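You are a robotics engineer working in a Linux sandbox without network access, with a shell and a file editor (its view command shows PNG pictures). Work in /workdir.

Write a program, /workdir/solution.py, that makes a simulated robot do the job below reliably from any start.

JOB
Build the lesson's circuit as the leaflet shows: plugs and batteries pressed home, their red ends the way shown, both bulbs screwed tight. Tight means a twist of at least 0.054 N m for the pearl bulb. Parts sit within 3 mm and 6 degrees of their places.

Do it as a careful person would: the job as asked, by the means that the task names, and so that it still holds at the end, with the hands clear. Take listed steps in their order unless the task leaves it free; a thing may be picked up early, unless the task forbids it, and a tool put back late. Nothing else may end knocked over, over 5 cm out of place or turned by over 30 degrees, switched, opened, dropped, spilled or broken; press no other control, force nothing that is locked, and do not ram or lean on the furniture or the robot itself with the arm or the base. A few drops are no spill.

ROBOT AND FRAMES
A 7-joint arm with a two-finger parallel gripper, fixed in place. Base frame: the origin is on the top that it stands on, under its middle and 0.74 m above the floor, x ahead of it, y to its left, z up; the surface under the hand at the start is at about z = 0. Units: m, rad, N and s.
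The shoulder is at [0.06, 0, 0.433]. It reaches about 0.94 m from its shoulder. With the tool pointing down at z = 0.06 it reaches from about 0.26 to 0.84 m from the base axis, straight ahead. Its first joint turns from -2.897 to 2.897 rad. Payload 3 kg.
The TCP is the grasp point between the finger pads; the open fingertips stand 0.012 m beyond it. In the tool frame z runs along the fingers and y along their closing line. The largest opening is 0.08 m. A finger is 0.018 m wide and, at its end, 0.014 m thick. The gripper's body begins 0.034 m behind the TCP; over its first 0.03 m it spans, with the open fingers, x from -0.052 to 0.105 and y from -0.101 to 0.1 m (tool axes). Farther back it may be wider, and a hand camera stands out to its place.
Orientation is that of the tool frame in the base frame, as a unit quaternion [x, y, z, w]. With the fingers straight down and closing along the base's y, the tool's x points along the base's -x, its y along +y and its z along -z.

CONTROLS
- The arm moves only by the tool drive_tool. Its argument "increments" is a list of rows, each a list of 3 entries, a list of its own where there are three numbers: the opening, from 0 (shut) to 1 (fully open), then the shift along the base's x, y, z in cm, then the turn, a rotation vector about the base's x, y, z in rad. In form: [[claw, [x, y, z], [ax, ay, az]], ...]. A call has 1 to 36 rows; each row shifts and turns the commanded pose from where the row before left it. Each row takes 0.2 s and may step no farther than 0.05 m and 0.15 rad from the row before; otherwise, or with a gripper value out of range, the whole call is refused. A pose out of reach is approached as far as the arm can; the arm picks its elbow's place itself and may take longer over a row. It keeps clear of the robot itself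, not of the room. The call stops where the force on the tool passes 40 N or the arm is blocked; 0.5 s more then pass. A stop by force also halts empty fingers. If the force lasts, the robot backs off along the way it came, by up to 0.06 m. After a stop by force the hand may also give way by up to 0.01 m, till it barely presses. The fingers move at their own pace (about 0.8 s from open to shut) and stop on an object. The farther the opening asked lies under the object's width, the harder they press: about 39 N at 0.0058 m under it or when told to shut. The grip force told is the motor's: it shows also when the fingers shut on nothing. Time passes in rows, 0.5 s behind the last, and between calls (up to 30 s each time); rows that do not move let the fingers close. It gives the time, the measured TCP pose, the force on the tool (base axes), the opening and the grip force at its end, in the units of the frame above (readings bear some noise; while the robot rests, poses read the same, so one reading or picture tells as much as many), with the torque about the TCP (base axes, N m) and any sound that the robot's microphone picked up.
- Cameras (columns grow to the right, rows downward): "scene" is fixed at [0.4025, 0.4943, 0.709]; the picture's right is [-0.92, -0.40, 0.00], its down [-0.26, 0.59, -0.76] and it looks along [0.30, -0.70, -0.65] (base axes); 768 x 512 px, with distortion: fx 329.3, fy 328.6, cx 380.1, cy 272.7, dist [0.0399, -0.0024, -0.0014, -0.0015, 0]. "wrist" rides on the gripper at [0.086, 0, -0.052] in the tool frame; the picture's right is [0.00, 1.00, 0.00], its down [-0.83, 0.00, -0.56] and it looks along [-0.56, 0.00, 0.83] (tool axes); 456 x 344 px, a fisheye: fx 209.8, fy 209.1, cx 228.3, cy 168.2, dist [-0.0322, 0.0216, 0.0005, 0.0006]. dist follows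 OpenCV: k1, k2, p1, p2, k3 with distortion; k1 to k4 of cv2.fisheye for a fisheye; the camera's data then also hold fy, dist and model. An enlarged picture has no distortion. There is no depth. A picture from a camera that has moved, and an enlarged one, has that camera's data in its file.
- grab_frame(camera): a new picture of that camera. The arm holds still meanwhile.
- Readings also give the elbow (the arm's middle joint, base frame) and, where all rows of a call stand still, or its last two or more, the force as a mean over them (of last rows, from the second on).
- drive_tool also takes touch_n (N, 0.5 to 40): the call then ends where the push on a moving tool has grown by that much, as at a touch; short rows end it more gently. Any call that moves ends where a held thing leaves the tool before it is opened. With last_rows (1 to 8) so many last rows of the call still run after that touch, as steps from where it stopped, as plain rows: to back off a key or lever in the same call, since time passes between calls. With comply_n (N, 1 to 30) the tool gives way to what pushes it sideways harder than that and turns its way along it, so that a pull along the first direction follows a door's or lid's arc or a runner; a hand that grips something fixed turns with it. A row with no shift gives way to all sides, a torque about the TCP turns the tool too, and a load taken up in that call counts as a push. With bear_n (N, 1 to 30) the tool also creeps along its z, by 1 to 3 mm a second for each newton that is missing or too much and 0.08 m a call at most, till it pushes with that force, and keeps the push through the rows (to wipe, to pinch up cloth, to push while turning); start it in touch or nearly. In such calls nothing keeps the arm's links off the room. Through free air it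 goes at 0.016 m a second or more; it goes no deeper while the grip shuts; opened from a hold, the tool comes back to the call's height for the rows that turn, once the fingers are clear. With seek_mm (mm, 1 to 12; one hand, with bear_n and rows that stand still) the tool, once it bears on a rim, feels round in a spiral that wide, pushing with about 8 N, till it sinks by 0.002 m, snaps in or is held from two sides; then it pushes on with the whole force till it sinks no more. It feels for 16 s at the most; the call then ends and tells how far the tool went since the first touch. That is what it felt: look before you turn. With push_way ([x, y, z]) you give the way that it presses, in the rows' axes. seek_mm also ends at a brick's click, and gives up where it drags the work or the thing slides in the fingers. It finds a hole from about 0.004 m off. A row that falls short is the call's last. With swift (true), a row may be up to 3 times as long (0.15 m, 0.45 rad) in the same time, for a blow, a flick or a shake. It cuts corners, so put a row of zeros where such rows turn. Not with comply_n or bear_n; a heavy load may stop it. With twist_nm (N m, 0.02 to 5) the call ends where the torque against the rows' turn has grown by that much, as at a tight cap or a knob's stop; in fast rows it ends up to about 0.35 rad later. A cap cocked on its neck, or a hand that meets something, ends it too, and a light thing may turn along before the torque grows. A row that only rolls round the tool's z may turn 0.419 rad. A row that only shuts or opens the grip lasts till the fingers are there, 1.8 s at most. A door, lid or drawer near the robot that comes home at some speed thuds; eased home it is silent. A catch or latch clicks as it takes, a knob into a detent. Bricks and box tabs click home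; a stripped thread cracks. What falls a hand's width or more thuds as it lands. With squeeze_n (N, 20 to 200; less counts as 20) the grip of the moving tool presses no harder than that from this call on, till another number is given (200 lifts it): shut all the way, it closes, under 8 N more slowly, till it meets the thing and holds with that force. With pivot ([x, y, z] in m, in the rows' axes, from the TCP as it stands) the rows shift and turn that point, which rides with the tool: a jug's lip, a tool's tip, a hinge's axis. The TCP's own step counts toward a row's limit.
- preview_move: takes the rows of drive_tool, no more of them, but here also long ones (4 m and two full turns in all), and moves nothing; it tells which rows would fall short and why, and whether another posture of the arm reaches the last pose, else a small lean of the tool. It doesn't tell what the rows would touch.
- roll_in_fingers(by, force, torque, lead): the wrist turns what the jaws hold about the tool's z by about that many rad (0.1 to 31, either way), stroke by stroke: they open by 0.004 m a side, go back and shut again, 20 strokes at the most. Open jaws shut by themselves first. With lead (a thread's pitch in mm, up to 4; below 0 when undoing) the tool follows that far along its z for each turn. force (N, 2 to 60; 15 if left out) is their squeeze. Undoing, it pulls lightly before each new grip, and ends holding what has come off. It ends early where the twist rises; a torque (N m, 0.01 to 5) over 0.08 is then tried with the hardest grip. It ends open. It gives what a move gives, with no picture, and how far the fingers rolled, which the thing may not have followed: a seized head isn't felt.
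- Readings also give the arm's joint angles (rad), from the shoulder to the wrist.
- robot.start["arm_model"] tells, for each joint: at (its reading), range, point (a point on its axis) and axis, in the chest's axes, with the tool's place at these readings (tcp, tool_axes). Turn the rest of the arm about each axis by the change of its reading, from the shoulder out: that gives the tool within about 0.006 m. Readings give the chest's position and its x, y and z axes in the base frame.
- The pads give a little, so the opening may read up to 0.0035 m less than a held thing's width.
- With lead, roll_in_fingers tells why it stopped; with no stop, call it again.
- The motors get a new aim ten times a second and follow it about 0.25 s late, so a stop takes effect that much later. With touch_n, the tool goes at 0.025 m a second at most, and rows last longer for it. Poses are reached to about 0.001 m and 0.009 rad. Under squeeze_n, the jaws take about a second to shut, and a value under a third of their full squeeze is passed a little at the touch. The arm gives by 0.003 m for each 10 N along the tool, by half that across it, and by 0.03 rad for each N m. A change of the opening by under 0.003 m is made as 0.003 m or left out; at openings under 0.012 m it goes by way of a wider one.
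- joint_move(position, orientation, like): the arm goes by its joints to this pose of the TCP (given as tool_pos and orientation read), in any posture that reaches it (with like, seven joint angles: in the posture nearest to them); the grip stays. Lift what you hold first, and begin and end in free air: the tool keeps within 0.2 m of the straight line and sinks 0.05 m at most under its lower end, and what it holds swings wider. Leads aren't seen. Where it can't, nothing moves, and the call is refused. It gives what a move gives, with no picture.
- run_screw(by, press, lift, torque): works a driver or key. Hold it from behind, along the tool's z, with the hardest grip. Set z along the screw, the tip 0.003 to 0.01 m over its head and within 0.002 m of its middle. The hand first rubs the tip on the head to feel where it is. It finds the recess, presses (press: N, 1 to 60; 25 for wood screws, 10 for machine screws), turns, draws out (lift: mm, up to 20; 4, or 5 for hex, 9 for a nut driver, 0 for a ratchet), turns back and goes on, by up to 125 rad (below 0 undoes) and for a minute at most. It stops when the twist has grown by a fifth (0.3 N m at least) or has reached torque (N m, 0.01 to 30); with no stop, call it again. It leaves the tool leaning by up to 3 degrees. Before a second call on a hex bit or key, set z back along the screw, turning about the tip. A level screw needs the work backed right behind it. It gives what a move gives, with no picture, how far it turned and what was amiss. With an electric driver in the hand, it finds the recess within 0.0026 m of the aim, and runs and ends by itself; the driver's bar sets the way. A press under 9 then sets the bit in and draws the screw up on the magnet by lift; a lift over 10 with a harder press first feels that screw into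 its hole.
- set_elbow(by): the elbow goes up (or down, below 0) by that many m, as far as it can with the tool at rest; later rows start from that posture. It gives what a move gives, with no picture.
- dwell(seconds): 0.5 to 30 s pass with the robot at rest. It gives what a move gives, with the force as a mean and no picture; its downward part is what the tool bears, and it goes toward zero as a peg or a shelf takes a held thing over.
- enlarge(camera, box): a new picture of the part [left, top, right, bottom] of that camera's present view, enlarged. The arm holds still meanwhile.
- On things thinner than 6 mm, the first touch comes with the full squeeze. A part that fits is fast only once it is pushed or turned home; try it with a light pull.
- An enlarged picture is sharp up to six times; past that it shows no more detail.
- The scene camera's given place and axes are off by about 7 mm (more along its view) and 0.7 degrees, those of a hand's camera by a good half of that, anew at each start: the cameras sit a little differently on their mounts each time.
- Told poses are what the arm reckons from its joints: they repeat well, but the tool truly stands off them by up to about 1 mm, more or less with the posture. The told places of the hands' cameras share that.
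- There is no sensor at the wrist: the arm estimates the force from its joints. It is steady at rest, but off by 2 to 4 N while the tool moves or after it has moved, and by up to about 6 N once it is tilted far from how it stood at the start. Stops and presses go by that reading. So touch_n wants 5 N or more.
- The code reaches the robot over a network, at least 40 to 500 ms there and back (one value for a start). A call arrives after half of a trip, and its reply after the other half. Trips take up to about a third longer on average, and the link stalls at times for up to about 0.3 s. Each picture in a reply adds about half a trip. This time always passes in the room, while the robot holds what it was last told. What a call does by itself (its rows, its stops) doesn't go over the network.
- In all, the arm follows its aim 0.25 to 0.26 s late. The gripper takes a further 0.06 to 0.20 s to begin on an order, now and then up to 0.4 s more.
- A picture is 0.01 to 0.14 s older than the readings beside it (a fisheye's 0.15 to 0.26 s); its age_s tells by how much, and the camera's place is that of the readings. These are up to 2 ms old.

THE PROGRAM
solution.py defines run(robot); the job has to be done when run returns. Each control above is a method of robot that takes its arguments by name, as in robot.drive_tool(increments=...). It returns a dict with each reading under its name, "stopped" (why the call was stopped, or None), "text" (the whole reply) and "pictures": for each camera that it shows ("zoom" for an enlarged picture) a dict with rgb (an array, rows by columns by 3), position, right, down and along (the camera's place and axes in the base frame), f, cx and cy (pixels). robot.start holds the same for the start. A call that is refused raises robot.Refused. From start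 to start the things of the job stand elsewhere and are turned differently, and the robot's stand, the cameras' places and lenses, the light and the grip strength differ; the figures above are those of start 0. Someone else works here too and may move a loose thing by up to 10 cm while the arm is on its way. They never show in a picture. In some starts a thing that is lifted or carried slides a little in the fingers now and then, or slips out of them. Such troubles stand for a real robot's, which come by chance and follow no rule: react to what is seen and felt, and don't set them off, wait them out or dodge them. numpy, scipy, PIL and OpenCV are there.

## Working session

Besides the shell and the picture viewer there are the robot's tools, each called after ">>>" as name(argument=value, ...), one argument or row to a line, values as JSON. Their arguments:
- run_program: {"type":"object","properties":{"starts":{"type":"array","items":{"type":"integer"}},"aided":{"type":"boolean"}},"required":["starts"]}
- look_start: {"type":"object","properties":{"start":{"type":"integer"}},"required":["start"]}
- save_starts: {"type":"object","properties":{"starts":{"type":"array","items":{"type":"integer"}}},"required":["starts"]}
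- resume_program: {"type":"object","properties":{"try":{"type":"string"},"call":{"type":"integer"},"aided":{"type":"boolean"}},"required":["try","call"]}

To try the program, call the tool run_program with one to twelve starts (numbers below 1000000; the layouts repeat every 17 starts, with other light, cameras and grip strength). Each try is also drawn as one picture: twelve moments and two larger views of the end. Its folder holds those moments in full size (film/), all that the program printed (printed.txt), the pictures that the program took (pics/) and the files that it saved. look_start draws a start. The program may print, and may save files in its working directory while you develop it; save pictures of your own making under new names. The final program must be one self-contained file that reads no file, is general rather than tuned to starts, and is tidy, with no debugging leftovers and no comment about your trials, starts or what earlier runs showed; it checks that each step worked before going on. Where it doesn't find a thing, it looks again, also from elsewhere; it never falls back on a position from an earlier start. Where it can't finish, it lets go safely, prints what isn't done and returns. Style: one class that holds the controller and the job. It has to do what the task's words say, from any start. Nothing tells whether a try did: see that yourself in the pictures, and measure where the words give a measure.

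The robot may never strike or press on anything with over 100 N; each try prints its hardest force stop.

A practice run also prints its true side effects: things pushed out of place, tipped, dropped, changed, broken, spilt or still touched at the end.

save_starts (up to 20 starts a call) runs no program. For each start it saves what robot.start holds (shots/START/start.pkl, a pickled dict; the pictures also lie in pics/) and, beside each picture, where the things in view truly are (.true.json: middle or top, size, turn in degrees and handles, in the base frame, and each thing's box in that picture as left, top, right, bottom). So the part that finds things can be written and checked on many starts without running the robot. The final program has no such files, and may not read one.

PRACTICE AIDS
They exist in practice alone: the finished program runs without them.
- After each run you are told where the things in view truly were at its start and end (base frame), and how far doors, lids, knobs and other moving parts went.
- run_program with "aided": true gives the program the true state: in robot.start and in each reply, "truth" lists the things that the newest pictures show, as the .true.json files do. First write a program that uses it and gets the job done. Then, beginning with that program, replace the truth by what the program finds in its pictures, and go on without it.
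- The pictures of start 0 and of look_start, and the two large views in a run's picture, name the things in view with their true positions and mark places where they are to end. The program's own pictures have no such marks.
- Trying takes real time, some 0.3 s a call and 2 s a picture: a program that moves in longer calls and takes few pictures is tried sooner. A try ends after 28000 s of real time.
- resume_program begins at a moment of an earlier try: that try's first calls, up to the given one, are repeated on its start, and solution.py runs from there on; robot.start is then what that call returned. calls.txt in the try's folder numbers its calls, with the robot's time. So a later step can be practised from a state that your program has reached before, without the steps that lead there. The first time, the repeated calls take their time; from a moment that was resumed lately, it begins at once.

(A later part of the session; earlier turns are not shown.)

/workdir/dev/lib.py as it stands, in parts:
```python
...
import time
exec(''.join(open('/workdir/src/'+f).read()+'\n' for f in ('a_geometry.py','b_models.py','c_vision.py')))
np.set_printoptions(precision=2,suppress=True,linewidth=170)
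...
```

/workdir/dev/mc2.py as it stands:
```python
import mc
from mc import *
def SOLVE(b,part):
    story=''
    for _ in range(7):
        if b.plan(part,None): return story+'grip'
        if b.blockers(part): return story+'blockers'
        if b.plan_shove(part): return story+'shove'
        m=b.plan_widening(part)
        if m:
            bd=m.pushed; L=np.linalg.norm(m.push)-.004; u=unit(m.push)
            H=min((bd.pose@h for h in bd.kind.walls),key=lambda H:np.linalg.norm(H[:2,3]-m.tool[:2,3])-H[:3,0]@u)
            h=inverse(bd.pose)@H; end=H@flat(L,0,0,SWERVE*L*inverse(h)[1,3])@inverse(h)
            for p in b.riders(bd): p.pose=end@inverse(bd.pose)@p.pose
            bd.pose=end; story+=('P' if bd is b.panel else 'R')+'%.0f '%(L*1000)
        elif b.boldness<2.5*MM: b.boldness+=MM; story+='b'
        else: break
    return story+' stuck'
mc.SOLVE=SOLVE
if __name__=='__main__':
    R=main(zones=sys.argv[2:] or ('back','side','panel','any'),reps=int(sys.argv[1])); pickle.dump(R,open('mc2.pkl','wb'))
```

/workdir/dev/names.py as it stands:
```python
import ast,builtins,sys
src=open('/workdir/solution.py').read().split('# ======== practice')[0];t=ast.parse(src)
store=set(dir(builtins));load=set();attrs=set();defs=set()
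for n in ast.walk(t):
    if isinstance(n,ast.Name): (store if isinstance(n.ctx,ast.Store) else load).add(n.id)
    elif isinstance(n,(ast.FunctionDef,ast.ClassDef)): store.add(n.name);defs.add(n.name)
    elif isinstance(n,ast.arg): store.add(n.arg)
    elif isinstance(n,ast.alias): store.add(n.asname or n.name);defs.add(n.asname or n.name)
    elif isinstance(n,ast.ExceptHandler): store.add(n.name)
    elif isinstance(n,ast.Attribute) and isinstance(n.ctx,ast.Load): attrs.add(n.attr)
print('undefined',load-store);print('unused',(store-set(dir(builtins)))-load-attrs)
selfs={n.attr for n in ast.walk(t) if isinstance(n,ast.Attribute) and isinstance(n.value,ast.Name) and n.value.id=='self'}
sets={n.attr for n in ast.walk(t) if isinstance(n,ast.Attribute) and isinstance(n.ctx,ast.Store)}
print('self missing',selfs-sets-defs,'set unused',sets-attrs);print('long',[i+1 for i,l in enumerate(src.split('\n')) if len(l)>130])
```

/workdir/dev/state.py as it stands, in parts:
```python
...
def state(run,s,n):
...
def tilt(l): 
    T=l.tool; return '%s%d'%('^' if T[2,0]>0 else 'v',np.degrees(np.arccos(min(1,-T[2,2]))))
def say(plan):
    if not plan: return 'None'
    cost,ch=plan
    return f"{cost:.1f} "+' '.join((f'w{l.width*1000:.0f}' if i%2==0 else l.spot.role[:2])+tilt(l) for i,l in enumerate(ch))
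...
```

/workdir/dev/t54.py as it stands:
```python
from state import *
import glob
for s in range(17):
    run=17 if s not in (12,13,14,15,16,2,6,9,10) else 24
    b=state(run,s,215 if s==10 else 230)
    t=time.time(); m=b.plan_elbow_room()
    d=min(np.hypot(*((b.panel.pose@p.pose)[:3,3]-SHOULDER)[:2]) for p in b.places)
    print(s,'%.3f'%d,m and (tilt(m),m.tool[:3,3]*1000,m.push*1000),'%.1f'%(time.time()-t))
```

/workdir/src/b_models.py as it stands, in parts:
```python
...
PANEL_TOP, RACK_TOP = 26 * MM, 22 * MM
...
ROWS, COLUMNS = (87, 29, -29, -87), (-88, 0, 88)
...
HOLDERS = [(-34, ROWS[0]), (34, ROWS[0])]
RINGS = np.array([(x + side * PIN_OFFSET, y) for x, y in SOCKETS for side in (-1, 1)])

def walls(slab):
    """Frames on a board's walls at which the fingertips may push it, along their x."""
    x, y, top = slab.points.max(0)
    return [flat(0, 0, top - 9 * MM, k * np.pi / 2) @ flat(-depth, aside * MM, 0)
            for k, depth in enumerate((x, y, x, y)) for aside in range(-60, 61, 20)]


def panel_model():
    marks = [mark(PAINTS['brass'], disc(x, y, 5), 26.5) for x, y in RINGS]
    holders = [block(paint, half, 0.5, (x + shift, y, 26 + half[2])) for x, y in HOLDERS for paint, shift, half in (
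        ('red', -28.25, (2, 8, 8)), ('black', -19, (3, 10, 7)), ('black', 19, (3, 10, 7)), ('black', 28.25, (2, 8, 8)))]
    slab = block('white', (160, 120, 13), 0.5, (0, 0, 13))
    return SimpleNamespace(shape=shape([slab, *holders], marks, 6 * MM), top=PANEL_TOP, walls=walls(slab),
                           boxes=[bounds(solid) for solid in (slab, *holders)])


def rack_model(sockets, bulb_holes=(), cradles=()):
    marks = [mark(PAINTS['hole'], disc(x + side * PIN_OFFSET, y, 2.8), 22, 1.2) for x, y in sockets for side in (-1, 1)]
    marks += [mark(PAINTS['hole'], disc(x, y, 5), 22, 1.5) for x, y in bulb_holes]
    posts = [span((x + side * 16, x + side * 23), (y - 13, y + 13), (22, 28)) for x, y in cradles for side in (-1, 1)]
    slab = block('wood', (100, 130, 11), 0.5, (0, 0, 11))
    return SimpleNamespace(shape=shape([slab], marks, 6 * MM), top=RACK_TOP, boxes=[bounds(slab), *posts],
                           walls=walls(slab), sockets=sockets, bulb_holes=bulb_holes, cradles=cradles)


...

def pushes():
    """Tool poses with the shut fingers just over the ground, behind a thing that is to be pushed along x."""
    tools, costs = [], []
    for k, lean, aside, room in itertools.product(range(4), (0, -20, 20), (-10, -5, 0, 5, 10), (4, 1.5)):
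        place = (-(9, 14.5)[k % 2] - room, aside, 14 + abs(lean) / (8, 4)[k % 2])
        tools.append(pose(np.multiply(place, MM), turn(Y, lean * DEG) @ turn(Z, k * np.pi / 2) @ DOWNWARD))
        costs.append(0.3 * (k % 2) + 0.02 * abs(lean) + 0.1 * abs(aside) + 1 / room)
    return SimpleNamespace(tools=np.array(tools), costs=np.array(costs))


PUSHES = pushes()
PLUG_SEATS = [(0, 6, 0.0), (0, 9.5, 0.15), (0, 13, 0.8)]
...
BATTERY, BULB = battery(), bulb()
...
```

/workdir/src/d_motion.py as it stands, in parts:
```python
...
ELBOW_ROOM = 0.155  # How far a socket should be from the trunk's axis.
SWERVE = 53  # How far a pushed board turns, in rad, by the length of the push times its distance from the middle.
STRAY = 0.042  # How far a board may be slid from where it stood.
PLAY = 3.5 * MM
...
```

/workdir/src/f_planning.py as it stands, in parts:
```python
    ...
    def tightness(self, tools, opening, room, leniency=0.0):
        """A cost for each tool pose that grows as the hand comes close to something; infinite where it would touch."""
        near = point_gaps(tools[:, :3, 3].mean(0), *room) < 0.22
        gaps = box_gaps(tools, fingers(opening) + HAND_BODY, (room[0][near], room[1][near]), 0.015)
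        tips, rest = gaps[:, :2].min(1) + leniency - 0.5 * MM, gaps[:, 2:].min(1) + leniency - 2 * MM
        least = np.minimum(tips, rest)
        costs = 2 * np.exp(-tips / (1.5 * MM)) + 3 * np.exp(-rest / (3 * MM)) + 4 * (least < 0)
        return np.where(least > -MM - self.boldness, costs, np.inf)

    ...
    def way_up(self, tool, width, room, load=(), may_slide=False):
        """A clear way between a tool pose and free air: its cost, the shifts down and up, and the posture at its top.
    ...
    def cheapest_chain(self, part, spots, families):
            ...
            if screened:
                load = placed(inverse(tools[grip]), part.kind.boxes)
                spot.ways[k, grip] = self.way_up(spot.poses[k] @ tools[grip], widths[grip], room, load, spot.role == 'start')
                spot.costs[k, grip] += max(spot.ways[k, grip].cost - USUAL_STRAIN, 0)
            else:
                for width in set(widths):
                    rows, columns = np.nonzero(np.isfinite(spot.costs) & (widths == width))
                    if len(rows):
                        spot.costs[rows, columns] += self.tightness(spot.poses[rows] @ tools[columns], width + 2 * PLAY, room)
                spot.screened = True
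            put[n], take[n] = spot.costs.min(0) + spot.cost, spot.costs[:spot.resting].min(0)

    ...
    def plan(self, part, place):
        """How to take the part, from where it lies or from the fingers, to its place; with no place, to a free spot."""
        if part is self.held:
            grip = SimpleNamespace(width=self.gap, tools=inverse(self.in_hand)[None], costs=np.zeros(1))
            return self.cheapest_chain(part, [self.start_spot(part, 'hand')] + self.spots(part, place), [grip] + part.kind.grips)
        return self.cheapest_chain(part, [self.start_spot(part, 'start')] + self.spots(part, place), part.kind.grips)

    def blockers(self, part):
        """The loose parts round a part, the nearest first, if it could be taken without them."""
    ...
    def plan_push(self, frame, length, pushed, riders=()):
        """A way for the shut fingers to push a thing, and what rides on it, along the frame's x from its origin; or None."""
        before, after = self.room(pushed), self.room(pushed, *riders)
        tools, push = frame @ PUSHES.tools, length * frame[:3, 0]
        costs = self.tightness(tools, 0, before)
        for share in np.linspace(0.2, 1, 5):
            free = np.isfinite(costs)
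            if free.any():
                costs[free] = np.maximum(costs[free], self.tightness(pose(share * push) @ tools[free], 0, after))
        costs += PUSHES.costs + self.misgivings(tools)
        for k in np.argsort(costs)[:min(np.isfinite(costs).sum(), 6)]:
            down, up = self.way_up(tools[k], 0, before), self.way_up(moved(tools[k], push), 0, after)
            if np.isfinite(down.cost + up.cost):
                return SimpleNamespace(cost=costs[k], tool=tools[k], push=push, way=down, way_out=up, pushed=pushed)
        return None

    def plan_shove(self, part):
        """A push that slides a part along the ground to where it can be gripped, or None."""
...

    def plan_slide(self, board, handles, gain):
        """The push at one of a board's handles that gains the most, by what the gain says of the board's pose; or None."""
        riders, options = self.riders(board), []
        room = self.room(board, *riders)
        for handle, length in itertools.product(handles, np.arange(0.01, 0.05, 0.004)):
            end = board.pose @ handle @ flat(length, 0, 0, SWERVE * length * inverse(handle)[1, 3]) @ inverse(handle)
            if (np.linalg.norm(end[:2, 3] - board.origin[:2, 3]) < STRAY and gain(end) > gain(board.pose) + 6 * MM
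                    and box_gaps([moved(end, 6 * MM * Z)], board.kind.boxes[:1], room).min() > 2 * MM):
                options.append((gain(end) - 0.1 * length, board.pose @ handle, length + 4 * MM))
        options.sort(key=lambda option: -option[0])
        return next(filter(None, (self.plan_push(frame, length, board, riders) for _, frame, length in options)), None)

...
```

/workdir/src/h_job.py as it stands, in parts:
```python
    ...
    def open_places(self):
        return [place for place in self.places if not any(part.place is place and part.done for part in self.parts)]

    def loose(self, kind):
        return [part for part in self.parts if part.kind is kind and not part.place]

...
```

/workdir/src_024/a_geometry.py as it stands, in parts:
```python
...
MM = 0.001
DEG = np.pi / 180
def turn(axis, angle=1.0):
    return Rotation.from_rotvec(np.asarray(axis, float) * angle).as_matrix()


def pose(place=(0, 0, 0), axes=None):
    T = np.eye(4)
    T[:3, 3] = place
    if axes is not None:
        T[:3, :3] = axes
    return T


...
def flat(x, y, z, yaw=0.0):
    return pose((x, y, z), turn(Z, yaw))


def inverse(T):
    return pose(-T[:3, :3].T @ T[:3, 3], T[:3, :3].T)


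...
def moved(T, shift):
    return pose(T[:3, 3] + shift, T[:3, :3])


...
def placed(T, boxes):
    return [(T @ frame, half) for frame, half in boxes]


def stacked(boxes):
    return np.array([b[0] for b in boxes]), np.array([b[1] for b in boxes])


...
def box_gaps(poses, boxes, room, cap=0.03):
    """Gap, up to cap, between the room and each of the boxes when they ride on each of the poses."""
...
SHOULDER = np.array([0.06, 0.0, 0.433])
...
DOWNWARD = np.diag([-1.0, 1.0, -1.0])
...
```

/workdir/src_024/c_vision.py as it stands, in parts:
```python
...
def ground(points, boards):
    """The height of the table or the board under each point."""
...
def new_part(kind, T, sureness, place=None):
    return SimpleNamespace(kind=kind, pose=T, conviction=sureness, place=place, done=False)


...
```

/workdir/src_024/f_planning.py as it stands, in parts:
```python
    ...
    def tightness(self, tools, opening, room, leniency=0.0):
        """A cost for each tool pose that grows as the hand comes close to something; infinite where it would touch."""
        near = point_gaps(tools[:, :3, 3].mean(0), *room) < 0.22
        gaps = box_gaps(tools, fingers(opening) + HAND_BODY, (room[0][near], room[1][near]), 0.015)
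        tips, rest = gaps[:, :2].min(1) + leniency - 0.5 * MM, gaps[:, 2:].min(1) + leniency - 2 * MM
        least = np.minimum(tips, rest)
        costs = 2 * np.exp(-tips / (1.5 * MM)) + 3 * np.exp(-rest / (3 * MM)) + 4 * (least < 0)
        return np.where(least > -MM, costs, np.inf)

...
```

```bash
cd /workdir; python - <<'E'
def sub(f,a,b,n=1):
    s=open('src/'+f).read(); assert s.count(a)==n,(f,a,s.count(a)); open('src/'+f,'w').write(s.replace(a,b))
def cut(f,a,b,new):
    s=open('src/'+f).read(); i=s.index(a); j=s.index(b,i) if b else len(s); open('src/'+f,'w').write(s[:i]+new+s[j:])
sub('b_models.py',"top - 9 * MM, k","top - 12 * MM, k")
sub('b_models.py',"""RINGS = np.array""","""POSTS = [flat(x * MM, (ROWS[0] - 10 * way) * MM, PANEL_TOP, way * np.pi / 2) for x in (0, -53, 53) for way in (1, -1)]
RINGS = np.array""")
sub('b_models.py',"top=PANEL_TOP, walls=walls(slab),","top=PANEL_TOP, handles=POSTS + walls(slab),")
sub('b_models.py',"walls=walls(slab), sockets","handles=walls(slab), sockets")
cut('b_models.py','def pushes():','PUSHES = pushes()','''def pushes():
    """Tool poses with the shut fingers just over the ground, behind a thing that is to be pushed along x."""
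    tools, costs = [], []
    for k, lean, aside, room in itertools.product(range(4), (0, -20, 20), (-10, -5, 0, 5, 10), (1.5, 4, 8)):
        place = (-(9, 14.5)[k % 2] - room, aside, 14 + abs(lean) / (8, 4)[k % 2])
        tools.append(pose(np.multiply(place, MM), turn(Y, lean * DEG) @ turn(Z, k * np.pi / 2) @ DOWNWARD))
        costs.append(0.3 * (k % 2) + 0.05 * abs(lean) + 0.1 * abs(aside) + 0.1 * room)
    return SimpleNamespace(tools=np.array(tools), costs=np.array(costs))


''')
sub('f_planning.py',"least > -MM - self.boldness,","least > -MM,")
sub('f_planning.py',"""                        spot.costs[rows, columns] += self.tightness(spot.poses[rows] @ tools[columns], width + 2 * PLAY, room)
""","""                        spot.costs[rows, columns] += self.tightness(spot.poses[rows] @ tools[columns], width + 2 * PLAY, room,
                                                                    self.boldness * (spot.role == 'start'))
""")
sub('f_planning.py',"before, after = self.room(pushed), self.room(pushed, *riders)","before, after = self.room(), self.room(pushed, *riders)")
sub('f_planning.py',"way_up(tools[k], 0, before)","way_up(tools[k], -2 * PLAY, before)")
cut('f_planning.py','    def plan_slide(',None,'''    def plan_slide(self, board, handles, worth, least):
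        """The push at one of a board's handles that does the most for the worth of its pose; None if none adds the least."""
        riders, options = self.riders(board), []
        room, enough = self.room(board, *riders), worth(board.pose) + least
        for handle, length in itertools.product(handles, np.arange(0.01, 0.05, 0.004)):
            end = board.pose @ handle @ flat(length, 0, 0, SWERVE * length * inverse(handle)[1, 3]) @ inverse(handle)
            if (np.linalg.norm(end[:2, 3] - board.origin[:2, 3]) < STRAY and worth(end) > enough
                    and box_gaps([moved(end, 6 * MM * Z)], board.kind.boxes[:1], room).min() > 2 * MM):
                options.append((worth(end) - 0.1 * length, board.pose @ handle, length + 4 * MM))
        options.sort(key=lambda option: -option[0])
        moves = (self.plan_push(frame, length, board, riders) for _, frame, length in options)
        return min(itertools.islice(filter(None, moves), 8), key=lambda move: round(move.cost), default=None)

    def plan_elbow_room(self):
        """A push on a battery holder that slides the panel back, if an open place is too close to the trunk; or None."""
        def worth(T):
            return min(ELBOW_ROOM, *(np.hypot(*((T @ place.pose)[:3, 3] - SHOULDER)[:2]) for place in self.open_places()))

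        return self.plan_slide(self.panel, POSTS, worth, 6 * MM)

    def plan_widening(self, part):
        """A push that slides a board away from a part that lies close beside it, or None."""
        for board in self.boards[::-1]:
            def worth(T, slab=board.kind.boxes[:1]):
                return box_gaps([part.pose], part.kind.boxes, stacked(placed(T, slab)), 0.04).min()

            beside = worth(board.pose) < 0.02 and not ground(part.pose[:3, 3], [board])
            move = beside and self.plan_slide(board, board.kind.handles, worth, 0.016)
            if move:
                return move
        return None
''')
E
cd dev; sed -i 's/bd.kind.walls/bd.kind.handles/' mc2.py; OMP_NUM_THREADS=1 python t54.py | grep -v None; cat > t55.py <<'E'
from state import *
b=state(24,2,962)
p=new_part(BULB,pose((.4265,.3204,.008),turn(Z,np.pi/2)@turn(Y,79*DEG)),5); b.parts.append(p)
t=time.time(); m=b.plan_widening(p); print(tilt(m),m.tool[:3,3]*1000,m.push*1000,m.cost,time.time()-t)
b=state(24,6,731)
for p in b.loose(BULB): 
    print(p.pose[:3,3],say(b.plan(p,None)))
E
OMP_NUM_THREADS=1 python t55.py; grep -n "SHOVE" ../runs/024_start6/trace.txt ../runs/022_start6/printed.txt
```

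```text
10 0.111 ('v0', array([318.83,  41.08,  39.98]), array([41.73, -4.71,  0.  ])) 0.6
v0 [407.48 291.3   40.  ] [-37.98   1.22   0.  ] 2.10238569085557 0.9042203426361084
[ 0.3  -0.11  0.01] 8.5 w28^3 pav2
[ 0.21 -0.1   0.01] None
../runs/024_start6/trace.txt:242:[789 1310s] SHOVE v19 [ 192.3 -110.6   16.5] [59.8 -5.2  0. ]
```

```bash
cd /workdir/dev; cat > t55.py <<'E'
from state import *
b=state(24,6,780)
for p in b.loose(BULB): 
    t=time.time(); print(p.pose[:3,3],say(b.plan(p,None)),[o.kind.name for o in b.blockers(p)])
    m=b.plan_shove(p); print(m and (tilt(m),m.tool[:3,3]*1000,m.push*1000,m.cost),time.time()-t)
E
OMP_NUM_THREADS=1 python t55.py; sed -n 236,250p ../runs/024_start6/trace.txt | cut -c1-200
```

```text
[ 0.21 -0.1   0.01] None []
('v19', array([ 192.3 , -110.65,   16.5 ]), array([59.77, -5.23,  0.  ]), np.float64(5.64241706890523)) 12.80319356918335
[778 1223s] SCREW
[778 1223s]    fastening ^0 arm 0.1
[782 1228s]    confirm agree 0.69 n 63 moved [-0.  -0.1  0.3  0.4 -0.2  2.4]
[785 1232s]    lower left -0.4 F [-0.4  0.2 -0.6]
[787 1297s]       roll_in_fingers z 70.0 F [-0.9  1.  -2.7] gap 24.7 the twist at the wrist rose to the torque asked for []   15.359
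[788 1308s]       roll_in_fingers z 69.8 F [-1.   1.3 -2.7] gap 24.8 the twist at the wrist rose to the torque asked for []   0.035
[789 1310s] SHOVE v19 [ 192.3 -110.6   16.5] [59.8 -5.2  0. ]
[795 1342s]    lower left 0.5 F [ 0.   1.4 -1.3]
[797 1346s]    went [56.3 -4.1  0.4]
[802 1353s] !! truth pearl bulb [0.273, -0.106, 0.007] tilt 79 yaw -69.0
[806 1360s] inspect [405.9 -22. ] [('bulb', [267.3, -106.3, 7.9], [-0.98, -0.04, 0.19], 4.8)] lead 0.00
[806 1360s] PICK bulb w28 ^2 at [ 272.7 -107.8   14.2] arm 1.2 
[813 1398s]    confirm agree 0.52 n 86 moved [-0.   0.6  0.  -0.1  0.3 23.8]
[815 1401s]    lower left 0.2 F [-0.9  1.7 -1.2]
[819 1406s]    held agree 0.62 gap 27.0 change [-0.  -0.4 -0.1 -4.3  0.4 -3. ]
```

```bash
cd /workdir && ./mk.sh final && (cd dev && python names.py) ; wc -l solution.py src/*.py; cat mk.sh
```

```text
1901 lines
undefined set()
unused {None, '__init__', 'run', '_'}
self missing set() set unused set()
long [1458]
  1901 solution.py
   235 src/a_geometry.py
   243 src/b_models.py
   381 src/c_vision.py
   220 src/d_motion.py
   280 src/e_looking.py
   254 src/f_planning.py
   144 src/g_handling.py
   137 src/h_job.py
  3795 total
#!/bin/bash
cd /workdir
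python - "$1" <<'P'
import os,sys
parts=[open('src/'+f).read().rstrip('\n')+'\n' for f in sorted(os.listdir('src')) if f.endswith('.py')]
s=parts[0]+''.join(('\n' if p.startswith(' ') else '\n\n')+p for p in parts[1:])
if sys.argv[1]!='final': s+=open('stage/trace.py').read()
open('solution.py','w').write(s);compile(s,'solution.py','exec');print(s.count('\n'),'lines')
P
```

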